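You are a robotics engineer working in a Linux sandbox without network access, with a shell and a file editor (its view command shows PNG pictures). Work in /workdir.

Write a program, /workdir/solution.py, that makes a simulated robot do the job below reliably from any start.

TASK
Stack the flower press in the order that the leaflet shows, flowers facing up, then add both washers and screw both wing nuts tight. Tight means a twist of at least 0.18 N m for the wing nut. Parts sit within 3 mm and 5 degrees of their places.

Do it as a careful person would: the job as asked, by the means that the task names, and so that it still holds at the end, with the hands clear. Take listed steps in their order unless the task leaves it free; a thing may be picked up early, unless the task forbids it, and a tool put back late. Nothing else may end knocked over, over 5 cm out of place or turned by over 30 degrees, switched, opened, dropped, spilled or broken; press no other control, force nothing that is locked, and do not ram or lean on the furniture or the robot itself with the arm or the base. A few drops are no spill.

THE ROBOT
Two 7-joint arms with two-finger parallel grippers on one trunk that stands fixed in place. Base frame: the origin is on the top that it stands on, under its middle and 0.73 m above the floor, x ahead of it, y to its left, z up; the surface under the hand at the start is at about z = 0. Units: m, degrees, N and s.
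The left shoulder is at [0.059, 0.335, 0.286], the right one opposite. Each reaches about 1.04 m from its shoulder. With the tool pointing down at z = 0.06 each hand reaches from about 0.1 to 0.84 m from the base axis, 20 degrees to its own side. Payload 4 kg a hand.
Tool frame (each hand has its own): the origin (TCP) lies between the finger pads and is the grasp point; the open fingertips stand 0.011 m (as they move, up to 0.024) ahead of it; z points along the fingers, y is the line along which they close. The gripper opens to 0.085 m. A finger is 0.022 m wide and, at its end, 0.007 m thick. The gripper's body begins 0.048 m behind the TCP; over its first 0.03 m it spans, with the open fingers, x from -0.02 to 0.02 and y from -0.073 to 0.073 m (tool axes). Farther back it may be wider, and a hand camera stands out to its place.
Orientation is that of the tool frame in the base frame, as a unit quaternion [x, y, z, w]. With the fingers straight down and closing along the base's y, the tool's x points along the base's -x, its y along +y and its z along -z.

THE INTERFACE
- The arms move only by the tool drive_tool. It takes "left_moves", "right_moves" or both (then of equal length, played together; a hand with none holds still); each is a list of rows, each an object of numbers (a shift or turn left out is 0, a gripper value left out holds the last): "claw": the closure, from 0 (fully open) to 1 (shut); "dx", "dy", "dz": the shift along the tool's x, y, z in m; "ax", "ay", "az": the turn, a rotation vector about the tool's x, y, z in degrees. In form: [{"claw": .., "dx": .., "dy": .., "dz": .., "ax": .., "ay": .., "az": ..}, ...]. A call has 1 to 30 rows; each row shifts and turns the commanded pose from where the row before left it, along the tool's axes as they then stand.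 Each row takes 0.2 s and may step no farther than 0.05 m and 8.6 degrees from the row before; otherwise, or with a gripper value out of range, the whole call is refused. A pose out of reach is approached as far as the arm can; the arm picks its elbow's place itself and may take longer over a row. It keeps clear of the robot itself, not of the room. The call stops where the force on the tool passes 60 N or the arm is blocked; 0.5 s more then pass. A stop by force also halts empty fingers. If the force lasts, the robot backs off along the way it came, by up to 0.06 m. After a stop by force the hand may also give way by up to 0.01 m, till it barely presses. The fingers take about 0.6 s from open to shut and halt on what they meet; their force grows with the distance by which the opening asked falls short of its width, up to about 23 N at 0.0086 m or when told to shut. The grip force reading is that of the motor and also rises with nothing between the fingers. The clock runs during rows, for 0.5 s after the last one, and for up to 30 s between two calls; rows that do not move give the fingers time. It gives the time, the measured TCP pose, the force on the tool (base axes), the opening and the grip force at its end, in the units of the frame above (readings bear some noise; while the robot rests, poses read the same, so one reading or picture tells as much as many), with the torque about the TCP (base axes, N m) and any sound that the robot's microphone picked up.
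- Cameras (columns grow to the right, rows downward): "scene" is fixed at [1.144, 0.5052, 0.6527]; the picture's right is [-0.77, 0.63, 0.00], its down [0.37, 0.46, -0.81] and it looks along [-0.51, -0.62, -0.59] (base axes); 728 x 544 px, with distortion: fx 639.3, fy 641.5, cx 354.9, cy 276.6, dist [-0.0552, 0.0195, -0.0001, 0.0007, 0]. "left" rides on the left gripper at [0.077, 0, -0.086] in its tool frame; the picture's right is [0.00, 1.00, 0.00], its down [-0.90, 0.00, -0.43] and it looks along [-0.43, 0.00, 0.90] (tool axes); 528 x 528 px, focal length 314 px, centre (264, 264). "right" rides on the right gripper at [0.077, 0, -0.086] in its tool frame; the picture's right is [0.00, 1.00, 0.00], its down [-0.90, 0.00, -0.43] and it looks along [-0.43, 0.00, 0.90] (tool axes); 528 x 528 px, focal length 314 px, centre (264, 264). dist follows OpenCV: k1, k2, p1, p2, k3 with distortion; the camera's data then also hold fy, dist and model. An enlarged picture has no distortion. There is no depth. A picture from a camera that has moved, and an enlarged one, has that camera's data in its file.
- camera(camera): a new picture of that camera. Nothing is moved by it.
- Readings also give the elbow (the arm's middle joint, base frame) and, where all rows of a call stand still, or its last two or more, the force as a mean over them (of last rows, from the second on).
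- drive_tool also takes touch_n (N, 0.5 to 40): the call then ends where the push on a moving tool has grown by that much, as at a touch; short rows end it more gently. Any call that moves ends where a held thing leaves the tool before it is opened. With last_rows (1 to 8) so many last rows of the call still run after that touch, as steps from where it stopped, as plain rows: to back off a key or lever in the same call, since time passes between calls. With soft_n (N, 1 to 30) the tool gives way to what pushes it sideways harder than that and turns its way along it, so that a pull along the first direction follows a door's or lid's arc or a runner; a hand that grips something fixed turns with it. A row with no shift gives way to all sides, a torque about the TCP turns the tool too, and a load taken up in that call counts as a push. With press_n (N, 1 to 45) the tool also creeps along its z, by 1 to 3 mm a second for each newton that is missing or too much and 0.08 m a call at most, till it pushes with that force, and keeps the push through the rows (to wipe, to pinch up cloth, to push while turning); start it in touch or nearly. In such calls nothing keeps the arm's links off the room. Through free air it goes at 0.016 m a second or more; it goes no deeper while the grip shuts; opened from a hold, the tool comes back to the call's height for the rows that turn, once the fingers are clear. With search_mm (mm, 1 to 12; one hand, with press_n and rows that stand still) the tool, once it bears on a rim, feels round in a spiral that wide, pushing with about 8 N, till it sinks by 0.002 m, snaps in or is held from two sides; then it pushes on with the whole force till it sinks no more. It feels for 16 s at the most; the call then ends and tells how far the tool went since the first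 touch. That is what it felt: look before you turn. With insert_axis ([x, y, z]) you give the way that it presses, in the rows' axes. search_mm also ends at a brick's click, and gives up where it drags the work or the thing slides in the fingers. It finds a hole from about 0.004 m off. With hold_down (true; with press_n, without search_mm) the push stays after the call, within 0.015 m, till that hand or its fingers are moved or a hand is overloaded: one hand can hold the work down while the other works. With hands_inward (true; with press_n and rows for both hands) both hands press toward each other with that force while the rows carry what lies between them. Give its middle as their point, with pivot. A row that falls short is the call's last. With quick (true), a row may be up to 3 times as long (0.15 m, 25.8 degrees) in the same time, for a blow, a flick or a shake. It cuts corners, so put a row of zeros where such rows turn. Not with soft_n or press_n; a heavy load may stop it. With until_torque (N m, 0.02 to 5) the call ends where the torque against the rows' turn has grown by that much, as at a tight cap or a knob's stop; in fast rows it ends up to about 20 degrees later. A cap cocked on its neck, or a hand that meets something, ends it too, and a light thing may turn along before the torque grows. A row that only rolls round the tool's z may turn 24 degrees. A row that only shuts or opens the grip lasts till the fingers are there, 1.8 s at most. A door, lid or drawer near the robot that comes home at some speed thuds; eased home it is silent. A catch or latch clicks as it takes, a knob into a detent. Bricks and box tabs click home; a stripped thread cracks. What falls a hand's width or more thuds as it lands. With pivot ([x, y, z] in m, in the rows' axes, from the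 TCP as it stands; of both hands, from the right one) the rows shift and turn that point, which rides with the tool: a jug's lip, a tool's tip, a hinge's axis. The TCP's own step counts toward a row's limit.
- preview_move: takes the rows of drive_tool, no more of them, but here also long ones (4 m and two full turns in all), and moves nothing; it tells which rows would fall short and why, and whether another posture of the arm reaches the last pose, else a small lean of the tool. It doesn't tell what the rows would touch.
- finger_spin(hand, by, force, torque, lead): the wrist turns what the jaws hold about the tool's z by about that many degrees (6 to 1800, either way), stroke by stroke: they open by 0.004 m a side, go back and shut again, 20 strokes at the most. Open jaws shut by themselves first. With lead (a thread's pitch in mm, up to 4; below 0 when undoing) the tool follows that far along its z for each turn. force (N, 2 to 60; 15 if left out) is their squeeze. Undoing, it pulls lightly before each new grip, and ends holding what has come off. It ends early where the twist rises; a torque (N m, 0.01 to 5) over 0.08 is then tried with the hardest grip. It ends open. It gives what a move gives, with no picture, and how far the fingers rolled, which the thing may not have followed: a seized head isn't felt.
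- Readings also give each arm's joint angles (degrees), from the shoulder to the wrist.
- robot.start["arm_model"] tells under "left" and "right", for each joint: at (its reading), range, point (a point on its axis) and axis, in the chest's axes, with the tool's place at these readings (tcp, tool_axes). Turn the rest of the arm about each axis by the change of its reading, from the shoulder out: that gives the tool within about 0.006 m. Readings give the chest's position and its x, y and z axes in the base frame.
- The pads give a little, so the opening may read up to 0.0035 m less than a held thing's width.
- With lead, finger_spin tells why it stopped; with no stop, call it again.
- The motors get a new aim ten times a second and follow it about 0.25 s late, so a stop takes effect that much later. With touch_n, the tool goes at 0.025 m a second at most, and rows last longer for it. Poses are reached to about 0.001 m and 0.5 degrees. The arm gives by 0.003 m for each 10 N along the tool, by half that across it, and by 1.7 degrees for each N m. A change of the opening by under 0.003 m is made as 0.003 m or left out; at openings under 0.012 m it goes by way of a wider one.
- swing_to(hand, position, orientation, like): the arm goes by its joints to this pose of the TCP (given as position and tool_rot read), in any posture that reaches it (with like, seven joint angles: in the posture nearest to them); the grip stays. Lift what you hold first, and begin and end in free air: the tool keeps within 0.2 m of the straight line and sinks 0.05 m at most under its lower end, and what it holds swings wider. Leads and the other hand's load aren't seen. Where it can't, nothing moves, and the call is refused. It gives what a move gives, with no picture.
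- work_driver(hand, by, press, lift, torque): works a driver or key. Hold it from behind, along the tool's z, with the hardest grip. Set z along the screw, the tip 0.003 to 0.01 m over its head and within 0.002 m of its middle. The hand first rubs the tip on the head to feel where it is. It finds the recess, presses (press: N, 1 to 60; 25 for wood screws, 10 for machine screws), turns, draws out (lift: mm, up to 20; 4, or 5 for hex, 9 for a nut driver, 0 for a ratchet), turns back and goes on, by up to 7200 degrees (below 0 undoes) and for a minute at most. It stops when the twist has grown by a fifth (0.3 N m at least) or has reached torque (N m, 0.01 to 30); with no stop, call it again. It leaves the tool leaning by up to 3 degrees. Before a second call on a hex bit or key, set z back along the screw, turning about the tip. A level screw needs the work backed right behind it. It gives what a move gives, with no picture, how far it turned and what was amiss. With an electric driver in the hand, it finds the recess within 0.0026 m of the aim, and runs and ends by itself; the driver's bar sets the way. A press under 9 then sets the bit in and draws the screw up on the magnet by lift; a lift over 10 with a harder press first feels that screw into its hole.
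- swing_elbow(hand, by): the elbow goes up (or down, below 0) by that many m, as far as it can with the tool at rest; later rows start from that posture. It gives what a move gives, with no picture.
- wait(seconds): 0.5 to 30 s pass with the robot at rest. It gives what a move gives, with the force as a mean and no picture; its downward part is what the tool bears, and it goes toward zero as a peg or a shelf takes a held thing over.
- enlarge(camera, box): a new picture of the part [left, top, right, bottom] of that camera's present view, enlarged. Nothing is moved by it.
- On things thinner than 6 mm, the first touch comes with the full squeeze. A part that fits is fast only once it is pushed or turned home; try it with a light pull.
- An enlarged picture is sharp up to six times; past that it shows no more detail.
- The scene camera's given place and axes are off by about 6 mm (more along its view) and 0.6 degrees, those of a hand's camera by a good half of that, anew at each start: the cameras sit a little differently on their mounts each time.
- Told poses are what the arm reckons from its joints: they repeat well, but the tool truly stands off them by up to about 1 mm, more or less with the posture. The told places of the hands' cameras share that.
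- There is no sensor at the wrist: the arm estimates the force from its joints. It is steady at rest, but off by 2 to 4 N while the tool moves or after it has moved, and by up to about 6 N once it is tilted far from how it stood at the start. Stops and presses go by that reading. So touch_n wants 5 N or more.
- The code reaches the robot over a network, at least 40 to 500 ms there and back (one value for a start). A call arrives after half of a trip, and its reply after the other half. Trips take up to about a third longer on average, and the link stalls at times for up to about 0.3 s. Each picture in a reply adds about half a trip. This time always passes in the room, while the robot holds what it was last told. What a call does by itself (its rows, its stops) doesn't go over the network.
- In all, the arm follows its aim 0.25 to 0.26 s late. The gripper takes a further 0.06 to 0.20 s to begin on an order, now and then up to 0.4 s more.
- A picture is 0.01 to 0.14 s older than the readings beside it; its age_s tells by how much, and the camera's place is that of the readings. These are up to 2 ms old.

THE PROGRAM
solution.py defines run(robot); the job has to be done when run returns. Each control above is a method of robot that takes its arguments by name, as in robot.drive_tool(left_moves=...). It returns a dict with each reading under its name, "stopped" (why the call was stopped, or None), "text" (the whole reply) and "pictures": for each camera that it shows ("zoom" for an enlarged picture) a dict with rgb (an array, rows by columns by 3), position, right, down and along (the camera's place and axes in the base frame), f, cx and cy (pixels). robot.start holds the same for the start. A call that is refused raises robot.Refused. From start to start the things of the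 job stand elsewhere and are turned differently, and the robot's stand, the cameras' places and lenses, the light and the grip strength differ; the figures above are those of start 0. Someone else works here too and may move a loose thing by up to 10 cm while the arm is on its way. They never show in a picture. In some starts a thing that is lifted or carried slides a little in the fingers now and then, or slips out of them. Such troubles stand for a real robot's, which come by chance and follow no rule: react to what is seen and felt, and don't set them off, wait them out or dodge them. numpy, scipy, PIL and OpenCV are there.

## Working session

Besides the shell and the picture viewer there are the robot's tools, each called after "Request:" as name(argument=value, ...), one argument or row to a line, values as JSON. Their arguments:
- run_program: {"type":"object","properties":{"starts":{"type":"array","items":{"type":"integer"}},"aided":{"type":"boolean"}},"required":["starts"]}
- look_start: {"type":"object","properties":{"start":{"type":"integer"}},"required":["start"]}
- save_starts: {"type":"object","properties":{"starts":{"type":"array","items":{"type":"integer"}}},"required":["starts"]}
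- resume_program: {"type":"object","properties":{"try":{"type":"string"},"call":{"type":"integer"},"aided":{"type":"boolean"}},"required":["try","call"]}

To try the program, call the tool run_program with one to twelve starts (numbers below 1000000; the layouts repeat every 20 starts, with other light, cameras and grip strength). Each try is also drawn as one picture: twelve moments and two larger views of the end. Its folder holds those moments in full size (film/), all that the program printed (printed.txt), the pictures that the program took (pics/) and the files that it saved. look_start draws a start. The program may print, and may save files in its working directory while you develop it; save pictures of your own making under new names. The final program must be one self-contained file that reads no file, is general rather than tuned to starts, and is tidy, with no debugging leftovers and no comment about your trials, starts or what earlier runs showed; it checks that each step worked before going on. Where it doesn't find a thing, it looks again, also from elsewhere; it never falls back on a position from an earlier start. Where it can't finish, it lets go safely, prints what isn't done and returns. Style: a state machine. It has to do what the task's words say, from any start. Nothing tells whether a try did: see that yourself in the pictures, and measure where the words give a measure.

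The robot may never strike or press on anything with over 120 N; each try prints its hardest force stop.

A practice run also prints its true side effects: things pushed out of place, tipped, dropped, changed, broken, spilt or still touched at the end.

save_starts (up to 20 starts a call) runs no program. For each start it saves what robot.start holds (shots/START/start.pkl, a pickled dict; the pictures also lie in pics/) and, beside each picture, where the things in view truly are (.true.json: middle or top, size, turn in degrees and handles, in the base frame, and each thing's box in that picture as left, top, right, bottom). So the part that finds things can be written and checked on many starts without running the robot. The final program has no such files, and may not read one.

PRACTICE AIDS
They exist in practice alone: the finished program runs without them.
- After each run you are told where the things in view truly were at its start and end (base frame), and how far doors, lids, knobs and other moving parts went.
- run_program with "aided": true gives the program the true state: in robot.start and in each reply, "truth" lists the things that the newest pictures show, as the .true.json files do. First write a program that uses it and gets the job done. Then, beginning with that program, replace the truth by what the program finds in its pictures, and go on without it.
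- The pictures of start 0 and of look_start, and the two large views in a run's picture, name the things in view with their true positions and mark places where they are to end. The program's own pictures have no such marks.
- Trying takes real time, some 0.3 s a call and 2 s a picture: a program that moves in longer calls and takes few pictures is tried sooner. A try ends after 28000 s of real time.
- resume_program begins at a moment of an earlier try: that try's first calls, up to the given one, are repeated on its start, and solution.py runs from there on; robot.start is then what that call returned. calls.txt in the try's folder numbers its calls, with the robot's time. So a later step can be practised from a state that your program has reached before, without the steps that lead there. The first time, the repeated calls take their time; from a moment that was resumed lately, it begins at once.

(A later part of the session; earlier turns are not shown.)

```bash
cd /workdir && cat dev/p1*.py dev/p2*.py
```

```text
"""Assemble a flower press with a two-armed robot.

The leaflet gives the order of the sheets. Each sheet, the lid and the washers are
threaded onto the two bolts of the base; each wing nut is stood up, set on its bolt
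and turned until it is tight. The file holds, in this order: geometry, vision, the
arms, and the state machine that does the job.
"""
import copy
import itertools
from collections import Counter
from dataclasses import dataclass

import cv2
import numpy as np
from scipy.optimize import least_squares
from scipy.spatial.transform import Rotation

# Sizes of the kit (m).
PLATE_SIZE = (0.160, 0.055)
HOLE_X = 0.066
HOLE_RADIUS = 0.0038
FLOWERS = ("fern", "poppy", "marigold", "lavender")
KIT = (*FLOWERS, *5 * ["spacer"], "lid")
THICKNESS = {"base": 0.014, "lid": 0.012, "spacer": 0.004, **dict.fromkeys(FLOWERS, 0.0025)}
BOARD_SIZE = (0.76, 0.33)
BOARD_Z = 0.008
RAIL_Z = 0.015
BOLT_TOP_Z = 0.074
BOLT_RADIUS = 0.003
BOLT_FLAT_RADIUS = 0.002
BOLT_CHAMFER = 0.0012
WASHER_RADIUS = 0.009
WASHER_BORE = 0.0033
WASHER_THICKNESS = 0.0016
HUB_RADIUS = 0.0067
HUB_HEIGHT = 0.009
WING_RADIUS = 0.017
WING_TIP = 0.012
NUT_HEIGHT = 0.0186
THREAD_PITCH = 0.001
WING_OUTLINE = 0.001 * np.array([(6.7, 1.5), (9.2, 2.2), (16.5, 10.5), (16.9, 12.0), (16.2, 16.0),
                                 (14.9, 17.9), (13.0, 18.6), (9.7, 18.0), (8.6, 16.8), (5.2, 9.0)])
LEAFLET_SIZE = (0.420, 0.3035)
LEAFLET_SLOPE = np.radians(60.0)
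LEAFLET_CELL = (0.0803, 0.088)
LEAFLET_TOP_ROW = 0.0765

UP = np.array([0.0, 0.0, 1.0])


class Setback(Exception):
    """A step did not work out; the state machine decides how to go on."""


# ---------------------------------------------------------------- geometry

def unit(v):
    return v / np.maximum(np.linalg.norm(v, axis=-1, keepdims=True), 1e-12)


def wrap(angle, period=360.0):
    return (angle + period / 2) % period - period / 2


def heading(angle):
    """Level unit vector at an angle (degrees) from the base's x."""
    a = np.radians(angle)
    return np.stack([np.cos(a), np.sin(a), np.zeros_like(a)], axis=-1)


def bearing(v):
    return float(np.degrees(np.arctan2(v[1], v[0])))


def at_height(point, z):
    return np.array([point[0], point[1], z])


def gap(a, b):
    """Level distance between two points."""
    return float(np.hypot(a[0] - b[0], a[1] - b[1]))


def rigid(rotation, origin):
    frame = np.eye(4)
    frame[:3, :3], frame[:3, 3] = rotation, origin
    return frame


def level_frame(origin, yaw):
    return rigid(Rotation.from_euler("z", yaw, degrees=True).as_matrix(), origin)


def translated(frame, shift):
    return rigid(frame[:3, :3], frame[:3, 3] + shift)


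def nudge(step):
    """Frame for a small shift (m) and rotation vector (radians)."""
    return rigid(cv2.Rodrigues(np.array(step[3:6], float))[0], step[:3])


def apply(frame, points):
    return np.asarray(points) @ frame[:3, :3].T + frame[:3, 3]


def invert(frame):
    return rigid(frame[:3, :3].T, -frame[:3, :3].T @ frame[:3, 3])


def tilt_of(frame):
    return float(np.degrees(np.arccos(np.clip(frame[2, 2], -1, 1))))


def box_corners(xs, ys, zs):
    return np.array(list(itertools.product(xs, ys, zs)))


def ring(radius, count, z=0.0):
    """Points on a circle about the z axis, and their outward normals."""
    normals = heading(np.arange(count) * 360.0 / count)
    return normals * radius + z * UP, normals


def fingertip_reach(opening):
    """How far the fingertips stand ahead of the TCP; they swing forward as they close."""
    return float(np.interp(opening, [0.0, 0.017, 0.034, 0.055, 0.07, 0.085],
                           [0.0240, 0.0238, 0.0227, 0.0196, 0.0160, 0.0110]))


# ---------------------------------------------------------------- vision

class View:
    """A picture with the camera that took it. `mount` corrects the camera's told place."""

    def __init__(self, picture, mount=None):
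        axes = np.column_stack([picture["right"], picture["down"], picture["along"]])
        self.told = rigid(Rotation.from_matrix(axes).as_matrix(), picture["position"])
        self.mount = np.eye(4) if mount is None else mount
        self.focal = np.array([picture["f"], picture.get("fy", picture["f"])], float)
        self.centre = np.array([picture["cx"], picture["cy"]], float)
        self.dist = picture.get("dist")
        self.rgb = cv2.GaussianBlur(np.asarray(picture["rgb"], np.float32), (0, 0), 0.7)
        self.size = np.array(self.rgb.shape[1::-1])
        self.clear = np.ones(self.rgb.shape[:2], np.float32)
        self.tool = None

    @property
    def frame(self):
        return self.told @ self.mount

    def project(self, points):
        local = apply(invert(self.frame), points)
        flat = local[..., :2] / np.maximum(local[..., 2:], 1e-3)
        if self.dist is not None:
            r2 = np.minimum((flat ** 2).sum(-1, keepdims=True), 1.0)
            flat = flat * (1 + self.dist[0] * r2 + self.dist[1] * r2 ** 2)
        return flat * self.focal + self.centre

    def pixels_per_metre(self, point):
        return self.focal[0] / max(apply(invert(self.frame), point)[2], 0.02)

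    def at_level(self, point, z):
        """The place at another height that lies on the same line of sight as a point."""
        eye = self.frame[:3, 3]
        return eye + (point - eye) * (eye[2] - z) / (eye[2] - point[2])

    def without(self, *bodies):
        """The same picture, but searches leave out what lies behind the convex bodies with these corners."""
        view = copy.copy(self)
        view.clear = self.clear.copy()
        for corners in bodies:
            outline = np.clip(self.project(corners), -2e4, 2e4).astype(np.int32)
            cv2.fillConvexPoly(view.clear, cv2.convexHull(outline), 0.0)
        return view

    def sample(self, pixels):
        """Colours at a 2-D array of pixel places, and whether each place is in clear view."""
        places = np.clip(pixels - 0.5, -1e4, 1e4).astype(np.float32)
        colours = cv2.remap(self.rgb, places, None, cv2.INTER_LINEAR, borderMode=cv2.BORDER_REPLICATE)
        return colours, cv2.remap(self.clear, places, None, cv2.INTER_LINEAR) > 0.99

    def sees(self, points):
        return self.sample(self.project(np.atleast_2d(points))[None])[1][0]


class Patch:
    """A picture redrawn to scale on a rectangle in the xy plane of a frame."""

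    def __init__(self, view, frame, size, pitch):
        self.frame, self.pitch = frame, pitch
        counts = [int(round(s / pitch / 2)) for s in size]
        self.x, self.y = np.meshgrid(*[np.arange(-n, n + 1) * pitch for n in counts])
        self.points = apply(frame, np.stack([self.x, self.y, 0 * self.x], -1))
        self.rgb, self.seen = view.sample(view.project(self.points))

    def colour(self, where=True):
        chosen = self.seen & where
        return np.median(self.rgb[chosen], axis=0) if chosen.any() else np.zeros(3)


def log_colour(rgb):
    return np.log(rgb + 12.0)


def shifted(image, dx, dy):
    """The image as seen from a place dx, dy pixels farther on."""
    return cv2.warpAffine(image, np.float32([[1, 0, -dx], [0, 1, -dy]]), image.shape[1::-1])


def best_peaks(score, floor, spacing, most):
    """Rows and columns of the highest separate peaks of a score map."""
    score = score.copy()
    for _ in range(most):
        row, column = np.unravel_index(np.argmax(score), score.shape)
        if score[row, column] < floor:
            return
        yield row, column
        cv2.circle(score, (int(column), int(row)), int(spacing), -1e9, -1)


def find_rectangle(patch, feature, size, contrast):
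    """The rectangle of this size inside which the feature stands out most: (score, centre, yaw)."""
    rows, columns = patch.seen.shape
    side = int(np.hypot(rows, columns)) + 2
    length, width = size[0] / patch.pitch, size[1] / patch.pitch
    layers = np.dstack([feature(patch.rgb), patch.seen]).astype(np.float32)
    best = np.full((rows, columns), -1.0, np.float32)
    best_angle = np.zeros((rows, columns))
    for angle in np.arange(0.0, 180.0, 2.0):
        turn = cv2.getRotationMatrix2D(((columns - 1) / 2, (rows - 1) / 2), angle, 1.0)
        turn[:, 2] += (side - columns) / 2, (side - rows) / 2
        turned = cv2.warpAffine(layers, turn, (side, side))
        sides = []
        for dx, dy, span, offset in ((0, 1, (int(length), 1), width / 2), (1, 0, (1, int(width)), length / 2)):
            ahead, behind = shifted(turned, 2 * dx, 2 * dy), shifted(turned, -2 * dx, -2 * dy)
            rise = (ahead[..., 0] - behind[..., 0]) * (ahead[..., 1] * behind[..., 1] > 0.99)
            rise = cv2.blur(np.clip(rise / contrast, -1, 1), span)
            sides += [shifted(rise, -offset * dx, -offset * dy), -shifted(rise, offset * dx, offset * dy)]
        score = 0.3 * (sides[0] + sides[1]) + 0.2 * (sides[2] + sides[3])
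        score = cv2.warpAffine(score, turn, (columns, rows), flags=cv2.INTER_LINEAR | cv2.WARP_INVERSE_MAP)
        best_angle[score > best] = angle
        best = np.maximum(best, score)
    peak = np.unravel_index(best.argmax(), best.shape)
    return float(best[peak]), patch.points[peak], bearing(patch.frame[:3, 0]) + best_angle[peak]


def edge_directions(patch):
    """Cosine and sine of twice each edge's direction, highest on the crest of clear edges."""
    light = log_colour(patch.rgb)
    gx, gy = (cv2.Sobel(light, cv2.CV_32F, *order, scale=0.125) for order in ((1, 0), (0, 1)))
    xx, xy, yy = (gx * gx).sum(-1), (gx * gy).sum(-1), (gy * gy).sum(-1)
    seen = cv2.erode(patch.seen.astype(np.float32), np.ones((3, 3)))
    weight = seen / (0.6 * (xx + yy) + cv2.GaussianBlur(xx + yy, (0, 0), 3.5) + 0.008 ** 2)
    return (xx - yy) * weight, 2 * xy * weight


def cast_flat(points, eye):
    """Where points appear in the xy plane when seen from the eye."""
    return (eye + (points - eye) * (eye[2] / (eye[2] - points[..., 2:])))[..., :2]


def outline_scores(view, outline, frame, size, pitch, yaws=(0.0,)):
    """Slide an outline over a region of the frame's xy plane; scores are about 1 where edges bear it out.

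    Gives the region's patch and, for each place in it, the best score and the yaw that gave it.
    """
    eye = apply(invert(frame), view.frame[:3, 3])
    half = int(np.linalg.norm(cast_flat(outline[0], eye), axis=1).max() / pitch) + 2
    patch = Patch(view, frame, np.add(size, 2 * half * pitch), pitch)
    fields = edge_directions(patch)
    best, best_yaw = np.zeros((2, *patch.seen.shape), np.float32)
    for yaw in yaws:
        flat, ahead = (cast_flat(apply(level_frame(0 * UP, yaw), points), eye) / pitch
                       for points in (outline[0], outline[0] + 1e-4 * outline[2]))
        tx, ty = unit(ahead - flat).T
        score = 0.0
        for field, weights in zip(fields, (ty * ty - tx * tx, -2 * tx * ty)):
            kernel = np.zeros((2 * half + 1, 2 * half + 1), np.float32)
            for corner in itertools.product((0, 1), repeat=2):
                cells = np.floor(flat).astype(int) + corner
                np.add.at(kernel, tuple((cells + half).T[::-1]), weights * np.prod(1 - np.abs(flat - cells), axis=1))
            score = score + cv2.filter2D(field, -1, kernel / len(flat))
        best_yaw[score > best] = yaw + bearing(frame[:3, 0])
        best = np.maximum(best, score)
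    return patch, best * (np.abs(patch.x) <= size[0] / 2) * (np.abs(patch.y) <= size[1] / 2), best_yaw


def seek(view, outline, guess, radius, pitch):
    """The place, level with a guess and near it, where an outline fits best, and its score."""
    patch, score, _ = outline_scores(view, outline, level_frame(guess, 0.0), (2 * radius, 2 * radius), pitch)
    peak = np.unravel_index(score.argmax(), score.shape)
    near = np.hypot(patch.x - patch.x[peak], patch.y - patch.y[peak]) < 4 * pitch
    crest = np.maximum(score - 0.7 * score[peak], 1e-9) * near
    return (patch.points * crest[..., None]).sum((0, 1)) / crest.sum(), float(score[peak])


def match_edges(view, points, normals, reach, feature=None):
    """Look along each outline normal for the edge.

    With a feature, the edge is its steepest outward fall; without, the innermost strong
    change of colour. Gives the edge pixels, the normals in the picture and which were found.
    """
    pixels = view.project(points)
    tangents = unit(view.project(points + 1e-4 * normals[1]) - pixels)
    across = tangents[:, ::-1] * [1, -1]
    outward = view.project(points + 1e-4 * normals[0]) - pixels
    across *= np.where((across * outward).sum(-1, keepdims=True) < 0, -1, 1)
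    scale = view.pixels_per_metre(points.mean(0))
    span = int(max(reach * scale, 2.0) * 2) + 2
    steps = np.arange(-span, span + 1) / 2
    line = pixels[:, None] + steps[None, :, None] * across[:, None]
    looks = [view.sample(line + side * tangents[:, None]) for side in (-1.5, 0.0, 1.5)]
    colours = np.mean([look[0] for look in looks], axis=0)
    if feature is None:
        strength = np.linalg.norm(colours[:, 2:] - colours[:, :-2], axis=-1) / (colours.mean((1, 2))[:, None] + 20)
    else:
        values = feature(colours)
        strength = values[:, :-2] - values[:, 2:]
    inner = strength[:, 1:-1]
    crest = (inner >= strength[:, :-2]) & (inner > strength[:, 2:]) & (inner > 0.035)
    crest &= inner >= (0.45 if feature is None else 0.999) * (inner * crest).max(1, keepdims=True)
    index = crest.argmax(1) + 1
    before, here, after = (strength[np.arange(len(points)), index + k] for k in (-1, 0, 1))
    offset = steps[index + 1] + 0.25 * (after - before) / np.maximum(2 * here - before - after, 1e-6)
    seen = looks[1][1].all(1)
    return pixels + offset[:, None] * across, across, crest.any(1) & seen, seen


def fit_outline(views, outline, frame, spread, reaches, feature=None):
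    """Move a frame until the outline that rides on it lies on the edges in the pictures.

    `outline` is (points, outward normals, tangents) in the frame; `spread` says how far the
    frame may be off along and about its own axes. Gives the frame and its support: the share
    of the outline in sight that edges bear out, or 0 if too little of it is in sight.
    """
    points, directions = outline[0], np.array(outline[1:])
    spread, step = np.asarray(spread, float), np.zeros(6)

    def misses(scaled, matches):
        placed = apply(frame @ nudge(scaled * spread), points)
        return [((view.project(placed) - edge) * across).sum(-1)
                for view, (edge, across, _, _) in zip(views, matches)]

    for reach in reaches:
        now = frame @ nudge(step * spread)
        matches = [match_edges(view, apply(now, points), directions @ now[:3, :3].T, reach, feature)
                   for view in views]
        slack = [max(0.5, reach * view.pixels_per_metre(now[:3, 3]) / 5) for view in views]

        def residuals(scaled):
            parts = [(miss / s)[match[2]] for miss, s, match in zip(misses(scaled, matches), slack, matches)]
            errors = np.concatenate(parts)
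            return np.concatenate([np.sign(errors) * np.sqrt(np.log1p(errors ** 2)), scaled])

        step = least_squares(residuals, step, max_nfev=15).x
    borne = [match[2] & (np.abs(miss) < 2.5 * s) for miss, s, match in zip(misses(step, matches), slack, matches)]
    seen = np.any([match[3] for match in matches], axis=0)
    frame = frame @ nudge(step * spread)
    show(views, points, frame, np.where(seen, np.any(borne, axis=0), np.nan))
    return frame, float(np.any(borne, axis=0)[seen].mean()) if seen.mean() > 0.35 else 0.0


def rectangle_outline(size, hole_places=()):
    """Edge of a rectangle about the origin, and the rims of the holes in it."""
    x, y = size[0] / 2, size[1] / 2
    pairs = [((t * x, s * y, 0), (0, s, 0)) for s in (1, -1) for t in np.linspace(-0.96, 0.96, 36)]
    pairs += [((s * x, t * y, 0), (s, 0, 0)) for s in (1, -1) for t in np.linspace(-0.9, 0.9, 16)]
    pairs += [(p + (place, 0, 0), -n) for place in hole_places for p, n in zip(*ring(HOLE_RADIUS, 20))]
    points, normals = np.array(pairs, float).transpose(1, 0, 2)
    return points, normals, np.cross(UP, normals)


def ring_outline(radius, bore=None):
    """Outline of a flat disc, or of a ring if it has a bore."""
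    points, normals = ring(radius, 60)
    if bore:
        rim, outward = ring(bore, 30)
        points, normals = np.vstack([points, rim]), np.vstack([normals, -outward])
    return points, normals, np.cross(UP, normals)
```

```bash
cd /workdir && cat dev/p3*.py
```

```text
# ---------------------------------------------------------------- the board and the leaflet

def blueness(rgb):
    return log_colour(rgb) @ np.float32([0.0, -1.0, 1.0])


def whiteness(rgb):
    return log_colour(rgb).min(-1)


def find_board(view):
    """Frame of the blue board, x along it and y toward the robot."""
    patch = Patch(view, level_frame((0.5, 0.0, BOARD_Z), 0.0), (1.1, 1.4), 0.005)
    score, middle, yaw = find_rectangle(patch, blueness, BOARD_SIZE, 0.12)
    if score < 0.4:
        raise Setback("the board is not in sight")
    return level_frame(middle, yaw if heading(yaw + 90) @ middle < 0 else yaw + 180)


def board_margin(board, points):
    """How far inside the board's edge points lie, as seen from above."""
    return (np.divide(BOARD_SIZE, 2) - np.abs(apply(invert(board), points)[..., :2])).min(-1)


def board_colour_in(view, board):
    """The board's colour in a picture; the colours of the parts are judged against it."""
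    patch = Patch(view, board, np.subtract(BOARD_SIZE, 0.04), 0.004)
    if patch.seen.sum() < 50:
        raise Setback("the board is not in sight")
    tone = log_colour(patch.rgb) @ np.float32([0.87, -0.13, -0.73])
    return patch.colour(tone < np.percentile(tone[patch.seen], 35))


class Ground:
    """Where the board is bare, as far as a picture shows it."""

    PITCH = 0.0015

    def __init__(self, view, board):
        self.board = board
        patch = Patch(view, board, BOARD_SIZE, self.PITCH)
        red, _, blue = np.moveaxis(log_colour(patch.rgb) - log_colour(board_colour_in(view, board)), -1, 0)
        taken = np.uint8(patch.seen & (board_margin(board, patch.points) > 0.01) & (red - blue > 0.3))
        taken = cv2.morphologyEx(taken, cv2.MORPH_OPEN, np.ones((2, 2), np.uint8))
        self.distance = cv2.distanceTransform(1 - taken, cv2.DIST_L2, 5) * self.PITCH

    def clearance(self, points):
        """Level distance from each point to the nearest thing on the board."""
        cells = apply(invert(self.board), points)[..., 1::-1] / self.PITCH + np.array(self.distance.shape) // 2
        cells = np.clip(cells.round().astype(int), 0, np.array(self.distance.shape) - 1)
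        return self.distance[cells[..., 0], cells[..., 1]]


def leaflet_sheet(leaflet):
    """Frame in the middle of the printed sheet, from the frame at the middle of its foot."""
    return leaflet @ nudge([0, 0, 0, LEAFLET_SLOPE, 0, 0]) @ level_frame((0, LEAFLET_SIZE[1] / 2, 0), 0.0)


def fit_leaflet(view, leaflet, spread, reaches):
    sheet = leaflet_sheet(np.eye(4))
    points, normals, tangents = rectangle_outline(LEAFLET_SIZE)
    outline = apply(sheet, points), normals @ sheet[:3, :3].T, tangents @ sheet[:3, :3].T
    return fit_outline([view], outline, leaflet, spread, reaches, whiteness)


def find_leaflet(view, board):
    """Frame of the leaflet, which stands along the edge of the board that is nearer to the robot."""
    fits = []
    for distance in (0.01, 0.05):
        foot = board @ level_frame((0, BOARD_SIZE[1] / 2 + distance, -BOARD_Z), 0.0)
        patch = Patch(view, leaflet_sheet(foot), (0.9, 0.45), 0.004)
        _, centre, _ = find_rectangle(patch, whiteness, LEAFLET_SIZE, 0.25)
        guess = translated(foot, view.at_level(centre, patch.frame[2, 3]) - patch.frame[:3, 3])
        fits.append(fit_leaflet(view, guess, (0.04, 0.04, 0.01, 0.01, 0.01, 0.08), (0.03, 0.02, 0.01, 0.005)))
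    frame, support = max(fits, key=lambda fit: fit[1])
    if support < 0.6:
        raise Setback("the leaflet is not in sight")
    return frame


def flower_in(patch, paper, least):
    """The flower that a patch shows on paper of this colour, and its pixels; None if they are too few."""
    red, green, blue = np.moveaxis(log_colour(patch.rgb) - log_colour(paper), -1, 0)
    tints = {"fern": (green - red > 0.07) & (green - blue > 0.12),
             "poppy": (red - green > 0.45) & (np.abs(green - blue) < 0.5 * (red - green)),
             "marigold": (green - blue > 0.45) & (red > green) & (red - green < 0.45 * (green - blue)),
             "lavender": (blue - green > 0.18) & (red > green)}
    shares = {kind: (tint & patch.seen).mean() * (0.3 if kind == "fern" else 1.0) for kind, tint in tints.items()}
    kind = max(shares, key=shares.get)
    return (kind, tints[kind] & patch.seen) if shares[kind] >= least else (None, None)


def leaflet_cell(step):
    """Middle of a step's picture on the sheet; the steps are counted from 0."""
    row, column = divmod(step, 5)
    return np.array([(column - 2) * LEAFLET_CELL[0], LEAFLET_TOP_ROW - row * LEAFLET_CELL[1], 0.0])


def leaflet_rules():
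    """Outline of the lines between the leaflet's steps, where no drawing comes near them."""
    x, y = np.divide(LEAFLET_CELL, 2) - 0.0007
    pairs = [(leaflet_cell(step) + (t, -y, 0), (0, -1, 0)) for step in range(10) for t in np.linspace(-0.012, 0.004, 6)]
    pairs += [(leaflet_cell(step) + (x, t, 0), (1, 0, 0)) for step in range(10) if step % 5 < 4 for t in (0.017, 0.019, 0.021)]
    points, normals = np.array(pairs, float).transpose(1, 0, 2)
    return points, normals, np.cross(UP, normals)


def read_order(view, leaflet):
    """The parts that the leaflet's steps lay on the base, from the first to the last."""
    leaflet, _ = fit_leaflet(view, leaflet, (0.01, 0.01, 0.01, 0.01, 0.01, 0.03), (0.008, 0.004, 0.002))
    ruled, support = fit_outline([view], leaflet_rules(), leaflet_sheet(leaflet), (0.005, 0.005, 0.002, 0.01, 0.01, 0.01),
                                 (0.007, 0.004, 0.002), whiteness)
    sheet = ruled if support > 0.75 else leaflet_sheet(leaflet)
    order, redness = [], []
    for step in range(1, len(KIT) + 1):
        cell = sheet @ level_frame(leaflet_cell(step), 0.0)
        paper = Patch(view, cell @ level_frame((-0.008, 0.027, 0.0), 0.0), (0.02, 0.012), 0.001).colour()
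        part = Patch(view, cell @ level_frame((0.0, 0.0003 * step - 0.0012, 0.0), -12.0), (0.052, 0.011), 0.0005)
        red, green, blue = log_colour(part.colour(np.abs(part.x) > 0.02)) - log_colour(paper)
        on_paper = red - blue < 0.35
        order.append(flower_in(part, paper, 0.03)[0] if on_paper else "spacer")
        redness.append(0.0 if on_paper else red - green)
    order[int(np.argmax(redness))] = "lid"
    if Counter(order) != Counter(KIT):
        raise Setback("the leaflet cannot be read from here")
    return order


# ---------------------------------------------------------------- the plates

PLATE_EDGE = rectangle_outline(PLATE_SIZE)
PLATE_EDGE_AND_HOLES = rectangle_outline(PLATE_SIZE, (HOLE_X, -HOLE_X))
MATERIAL = {"base": "wood", "lid": "wood", "spacer": "card", **dict.fromkeys(FLOWERS, "paper")}


@dataclass(eq=False)
class Part:
    """A loose part as it was last seen.

    The frame of a plate or washer lies in its top face, a plate's with x toward the head of its
    print. `under` is the kind of plate that lies on it.
    """
    kind: str
    frame: np.ndarray
    score: float = 1.0
    under: str = None
    view: View = None

    @property
    def centre(self):
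        return nut_middle(self.frame) if self.kind == "nut" else self.frame[:3, 3]

    @property
    def yaw(self):
        return bearing(self.frame[:3, 0])

    def corners(self, margin=0.0):
        """Points whose hull holds the part with a margin."""
        if self.kind == "nut":
            points = np.vstack(nut_bodies())
        elif self.kind == "washer":
            points = np.vstack([ring(WASHER_RADIUS, 16, z)[0] for z in (0.0, -WASHER_THICKNESS)])
        else:
            points = box_corners(*np.outer(PLATE_SIZE, (0.5, -0.5)), (0.0, -THICKNESS[self.kind]))
        return apply(self.frame, points + margin * np.sign(points - points.mean(0)))

    def overlap(self, other, margin=0.0):
        """What share of a plate's area two plates have in common as seen from above, and its middle."""
        x, y = np.add(PLATE_SIZE, margin) / 2
        corners = [apply(p.frame, [(x, y, 0), (-x, y, 0), (-x, -y, 0), (x, -y, 0)])[:, :2] for p in (self, other)]
        area, common = cv2.intersectConvexConvex(*[np.float32(c * 1000) for c in corners])
        if area <= 0:
            return 0.0, None
        return area / 1e6 / np.prod(PLATE_SIZE), at_height(common.reshape(-1, 2).mean(0) / 1000, self.centre[2])

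    def is_same(self, other):
        """Whether two sightings of plates have too much in common to be of two plates."""
        return self.overlap(other)[0] > (0.45 if MATERIAL[self.kind] == MATERIAL[other.kind] else 0.8)


def material_of(colour, board_colour):
    red, green, blue = log_colour(colour) - log_colour(board_colour)
    if red < 0.1 or red - blue < 0.1:
        return None
    return "wood" if red - green > 0.425 else "card" if green - blue > 0.27 else "paper"


def name_plate(view, frame, board_colour):
    """Tell from its colours which part lies in a frame (None if none), and by how much to turn the frame to its head."""
    whole, middle = (Patch(view, frame, (length, 0.048), 0.001) for length in (0.152, 0.112))
    margin = whole.seen & ((np.abs(whole.y) > 0.019) | (np.abs(whole.x) > 0.056))
    ground = whole.colour(margin)
    material = material_of(ground, board_colour)
    if material is None or middle.seen.mean() < 0.7:
        return None, 0.0
    if (np.linalg.norm(log_colour(whole.rgb[margin]) - log_colour(ground), axis=-1) < 0.25).mean() < 0.55:
        return None, 0.0
    if material == "paper":
        kind, printed = flower_in(middle, ground, 0.02)
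    else:
        red = log_colour(middle.rgb)[..., 0]
        printed = middle.seen & (np.abs(middle.y) < 0.016) & (red < np.minimum(red[3:7].mean(0), red[-7:-3].mean(0)) - 0.17)
        kind = "spacer" if material == "card" else "lid" if printed.mean() > 0.08 else "base"
    if kind in (None, "spacer", "base"):
        return kind, 0.0
    along = middle.x[printed]
    lead = ((along - along.mean()) ** 3).mean() if kind in ("fern", "lid") else np.median(along)
    return kind, 0.0 if lead > 0 else 180.0


def find_plates(view, frame, size, board_colour):
    """The plates that lie about in a frame's xy plane within a region of it, the clearest first."""
    patch, score, yaws = outline_scores(view, PLATE_EDGE, frame, size, 0.002, np.arange(0.0, 180.0, 2.0))
    plates = []
    for peak in best_peaks(score, 0.55, 0.02 / patch.pitch, 40):
        kind, turn = name_plate(view, level_frame(patch.points[peak], yaws[peak]), board_colour)
        if kind is None:
            continue
        plate = Part(kind, level_frame(patch.points[peak], yaws[peak] + turn), float(score[peak]))
        if not any(plate.is_same(other) for other in plates):
            plates.append(plate)
    return plates


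def fit_plate(view, frame, spread, close_ups=()):
    frame, _ = fit_outline([view], PLATE_EDGE, frame, spread, (0.007, 0.004, 0.002))
    return fit_outline([view, *close_ups], PLATE_EDGE_AND_HOLES, frame, spread, (0.002, 0.001))


def find_held_plate(view, frame, spread):
    """The frame of a plate that may have slid in the fingers."""
    slides = [(0, 0, 0), (0.01, 0, 0), (-0.01, 0, 0), (0, 0, -0.005), (0.02, 0, 0), (-0.02, 0, 0)]
    guesses = [frame @ nudge([*slide, 0, 0, 0]) for slide in slides] + [frame @ nudge([0, 0, 0, 0, dip, 0]) for dip in (0.2, -0.2)]
    return max((fit_plate(view, guess, spread) for guess in guesses), key=lambda fit: fit[1])[0]


def measure_plates(view, spot, size, levels, board):
    """The plates that lie around a spot at about these heights, each in the place that its edges give."""
    board_colour, fits, plates = board_colour_in(view, board), [], []
    for z in levels:
        for plate in find_plates(view, level_frame(at_height(spot, z), 0.0), (size, size), board_colour):
            frame, support = fit_plate(view, plate.frame, (0.01, 0.01, 0.015, 0.08, 0.1, 0.05))
            kind, turn = name_plate(view, frame, board_colour)
            if kind is not None and support > 0.62:
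                fits.append(Part(kind, frame @ level_frame(0 * UP, turn), support + plate.score))
    for plate in sorted(fits, key=lambda fit: -fit.score):
        if not any(plate.is_same(other) for other in plates):
            plates.append(plate)
    for pair in itertools.combinations(plates, 2):
        common, middle = pair[0].overlap(pair[1], 0.002)
        if common > 0:
            there = material_of(Patch(view, level_frame(middle, 0.0), (0.012, 0.012), 0.001).colour(), board_colour)
            lower, upper = sorted(pair, key=lambda p: (common > 0.1 and MATERIAL[p.kind] == there, p.centre[2]))
            lower.under = upper.kind
    return plates


# ---------------------------------------------------------------- bolts and washers

def bolt_outline(toward_eye):
    """A bolt's flat top, the far side of its chamfer and the upper end of its shank."""
    level = unit(at_height(toward_eye, 0.0))
    rim, outward = ring(BOLT_RADIUS, 90, -BOLT_CHAMFER)
    far = outward @ level < 0
    sideways = np.repeat([np.cross(UP, level), np.cross(level, UP)], 16, axis=0)
    flanks = BOLT_RADIUS * sideways - np.outer(BOLT_CHAMFER + np.tile(np.linspace(0, 0.005, 16), 2), UP)
    parts = [ring_outline(BOLT_FLAT_RADIUS), (rim[far], outward[far], np.cross(UP, outward[far])),
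             (flanks, sideways, [UP] * len(flanks))]
    return tuple(np.vstack(part) for part in zip(*parts))


def find_bolt(view, guess, radius):
    """The middle of a bolt's top near a guess, or None."""
    guess = at_height(guess, BOLT_TOP_Z)
    place, score = seek(view, bolt_outline(view.frame[:3, 3] - guess), guess, radius, 0.00012)
    return place if score > 0.48 else None


def bolt_top(press, end):
    return at_height(apply(press, (end * HOLE_X, 0, 0)), BOLT_TOP_Z)


def press_between(tops):
    """Frame of the press, on the board, from its two bolt tops."""
    return level_frame(at_height((tops[0] + tops[1]) / 2, BOARD_Z), bearing(tops[0] - tops[1]))


def fit_mount(sightings, press):
    """Where a hand's camera really sits, from sightings (view, end, pixel) of the bolt tops.

    Gives the correction to its told place, the frame of the press and the worst miss left.
    """
    spread = np.array(3 * [0.0035] + 3 * [np.radians(0.35)])

    def press_at(numbers):
        return press @ level_frame((numbers[6] / 1000, numbers[7] / 1000, 0.0), numbers[8])

    def misses(numbers):
        errors = []
        for view, end, pixel in sightings:
            view.mount, top = nudge(numbers[:6] * spread), bolt_top(press_at(numbers), end)
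            errors += list((view.project(top) - pixel) / view.pixels_per_metre(top))
        return np.array(errors)

    numbers = least_squares(lambda n: np.concatenate([misses(n) / 0.0003, n[:6]]), np.zeros(9)).x
    return nudge(numbers[:6] * spread), press_at(numbers), np.abs(misses(numbers)).max()


WASHER_OUTLINE = ring_outline(WASHER_RADIUS, WASHER_BORE)


def find_washers(view, frame, size, pitch=0.0007):
    """What looks like a washer in a region of a frame's xy plane."""
    patch, score, _ = outline_scores(view, WASHER_OUTLINE, frame, size, pitch)
    return [Part("washer", level_frame(patch.points[peak], 0.0), float(score[peak]))
            for peak in best_peaks(score, 0.5, 0.015 / pitch, 4)]


def fit_washer(view, frame, spread):
    return fit_outline([view], WASHER_OUTLINE, frame, (*spread, 1e-4), (0.003, 0.0015, 0.0007))


# ---------------------------------------------------------------- wing nuts

def brassiness(rgb):
    red, green, blue = np.moveaxis(log_colour(rgb), -1, 0)
    return np.minimum(2 * green - red - blue, red - blue)


def nut_bodies():
    """Corners of the hub and the two wings. The nut's z is its axis, from the hub's foot up; x runs along the wings."""
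    hub = np.vstack([ring(HUB_RADIUS, 32, z)[0] for z in (0.0, HUB_HEIGHT)])
    return [hub] + [np.array([(side * x, y, z) for x, z in WING_OUTLINE for y in (-0.0014, 0.0014)]) for side in (1, -1)]


def nut_outline(frame, eye):
    """A wing nut's silhouette in its own frame, as seen from the eye."""
    eye = apply(invert(frame), eye)
    across = np.linalg.svd(eye[None])[2][1:].T

    def flat(points):
        return ((points - eye) @ across / ((points - eye) @ -unit(eye))[..., None] * 1000).astype(np.float32)

    bodies = nut_bodies()
    hulls = [body[cv2.convexHull(flat(body), returnPoints=False)[:, 0]] for body in bodies]
    samples = []
    for hull in hulls:
        others = [flat(other) for other in hulls if other is not hull]
        for a, b in zip(hull, np.roll(hull, -1, axis=0)):
            normal = unit(np.cross(b - a, a - eye))
            normal *= np.sign(normal @ (a - hull.mean(0)))
            count = int(np.ceil(np.linalg.norm(np.cross(b - a, unit(eye))) / 0.0012))
            for point in a + np.outer((np.arange(count) + 0.5) / count, b - a):
                if all(cv2.pointPolygonTest(other, flat(point + 0.0003 * normal).tolist(), False) < 0 for other in others):
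                    samples.append((point, normal, unit(b - a)))
    return tuple(np.array(samples).transpose(1, 0, 2))


def fit_nut(view, frame, spread):
    support = 0.0
    for reach in (0.003, 0.0015, 0.0008):
        frame, support = fit_outline([view], nut_outline(frame, view.frame[:3, 3]), frame, spread, [reach], brassiness)
    return frame, support


def nut_middle(nut):
    return apply(nut, HUB_HEIGHT * UP)


# A loose nut stands on its hub, lies on its side, or leans on its hub and wings.
NUT_STANDING = np.eye(4)
NUT_LYING = rigid([[0, 0, 1], [1, 0, 0], [0, 1, 0]], (-HUB_HEIGHT, 0, HUB_RADIUS))
NUT_ON_WINGS = translated(nudge([0, 0, 0, 0, np.radians(29), 0]) @ NUT_LYING, 0.0013 * UP)
NUT_RESTS = (NUT_STANDING, NUT_LYING, NUT_ON_WINGS)


def brass_in(patch):
    return (np.clip((brassiness(patch.rgb) - 0.25) / 0.25, 0, 1) * patch.seen).astype(np.float32)


def match_nut(view, place, rest, pitch):
    """The best (overlap, frame) of a nut that rests in a given way near a place, by the brass in the picture."""
    half = int(0.04 / pitch)
    patch = Patch(view, level_frame(place, 0.0), (0.12, 0.12), pitch)
    brass, eye, matches = brass_in(patch), view.frame[:3, 3] - place, []
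    for yaw in range(0, 180 if rest is NUT_STANDING else 360, 8):
        nut = level_frame(0 * UP, yaw) @ rest
        shape = np.zeros((2 * half + 1, 2 * half + 1), np.float32)
        for body in nut_bodies():
            corners = (cast_flat(apply(nut, body), eye) / pitch + half) * 16
            cv2.fillConvexPoly(shape, cv2.convexHull(corners.astype(np.int32)), 1.0, shift=4)
        around = cv2.dilate(shape, np.ones((17, 17)))
        common, covered = (cv2.filter2D(brass, -1, kernel) for kernel in (shape, around))
        overlap = common / (shape.sum() + covered - common) * (np.hypot(patch.x, patch.y) < 0.02)
        best = np.unravel_index(overlap.argmax(), overlap.shape)
        matches.append((float(overlap[best]), translated(nut, patch.points[best])))
    return max(matches, key=lambda match: match[0])


def find_nuts(view, frame, size, pitch=0.0008):
    """What looks like a wing nut on a region of a frame's xy plane."""
    patch = Patch(view, frame, size, pitch)
    blobs = best_peaks(cv2.GaussianBlur(brass_in(patch), (0, 0), 0.008 / pitch), 0.2, 0.025 / pitch, 6)
    found = [max((match_nut(view, patch.points[peak], rest, pitch) for rest in NUT_RESTS), key=lambda match: match[0])
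             for peak in blobs]
    return [Part("nut", nut, overlap) for overlap, nut in found if overlap > 0.4]


def measure_nut(view, place):
    """The frame of the loose nut that rests near a place, from a close picture, and its support."""
    fits = []
    for rest in NUT_RESTS:
        overlap, nut = match_nut(view, place, rest, 0.0006)
        if rest is NUT_STANDING:
            guesses, spread = [nut], (0.003, 0.003, 0.001, 0.02, 0.02, 0.15)
        else:
            guesses = [nut @ level_frame(0 * UP, roll) for roll in (0, 18, -18)]
            spread = (0.003, 0.001, 0.003, 0.05, 0.15, 0.1)
        for guess in guesses:
            frame, support = fit_nut(view, guess, spread)
            fits.append((support + 0.5 * overlap, frame, support))
    return max(fits, key=lambda fit: fit[0])[1:]


def find_held_nut(view, in_hand):
    """The frame of a nut that may have slid or tipped between the fingers, and its support."""
    middle = translated(np.eye(4), HUB_HEIGHT / 2 * UP)
    slides = [(0, 0, 0), (0.003, 0, 0), (-0.003, 0, 0), (0, 0, -0.003)]
    guesses = [nudge([*slide, 0, 0, 0]) for slide in slides] + [middle @ nudge([0, 0, 0, 0, dip, 0]) @ invert(middle) for dip in (0.25, -0.25)]
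    fits = [fit_nut(view, view.tool @ in_hand @ guess, (0.002, 0.001, 0.002, 0.02, 0.1, 0.1)) for guess in guesses]
    return max(fits, key=lambda fit: fit[1])


def find_nut_on_bolt(view, top, seat):
    """The frame of the nut that sits on a bolt, or None."""
    fits = []
    for z in np.linspace(seat, BOLT_TOP_Z - 0.002, 3):
        overlap, nut = match_nut(view, at_height(top, z), NUT_STANDING, 0.0006)
        for place in (nut[:3, 3], at_height(top, z)) if overlap > 0.4 else ():
            frame, support = fit_nut(view, rigid(nut[:3, :3], place), (0.0015, 0.0015, 0.003, 0.01, 0.01, 0.15))
            fits.append((support - 20 * gap(frame[:3, 3], top), frame))
    merit, frame = max(fits, key=lambda fit: fit[0], default=(0.0, None))
    return frame if merit > 0.5 else None
```

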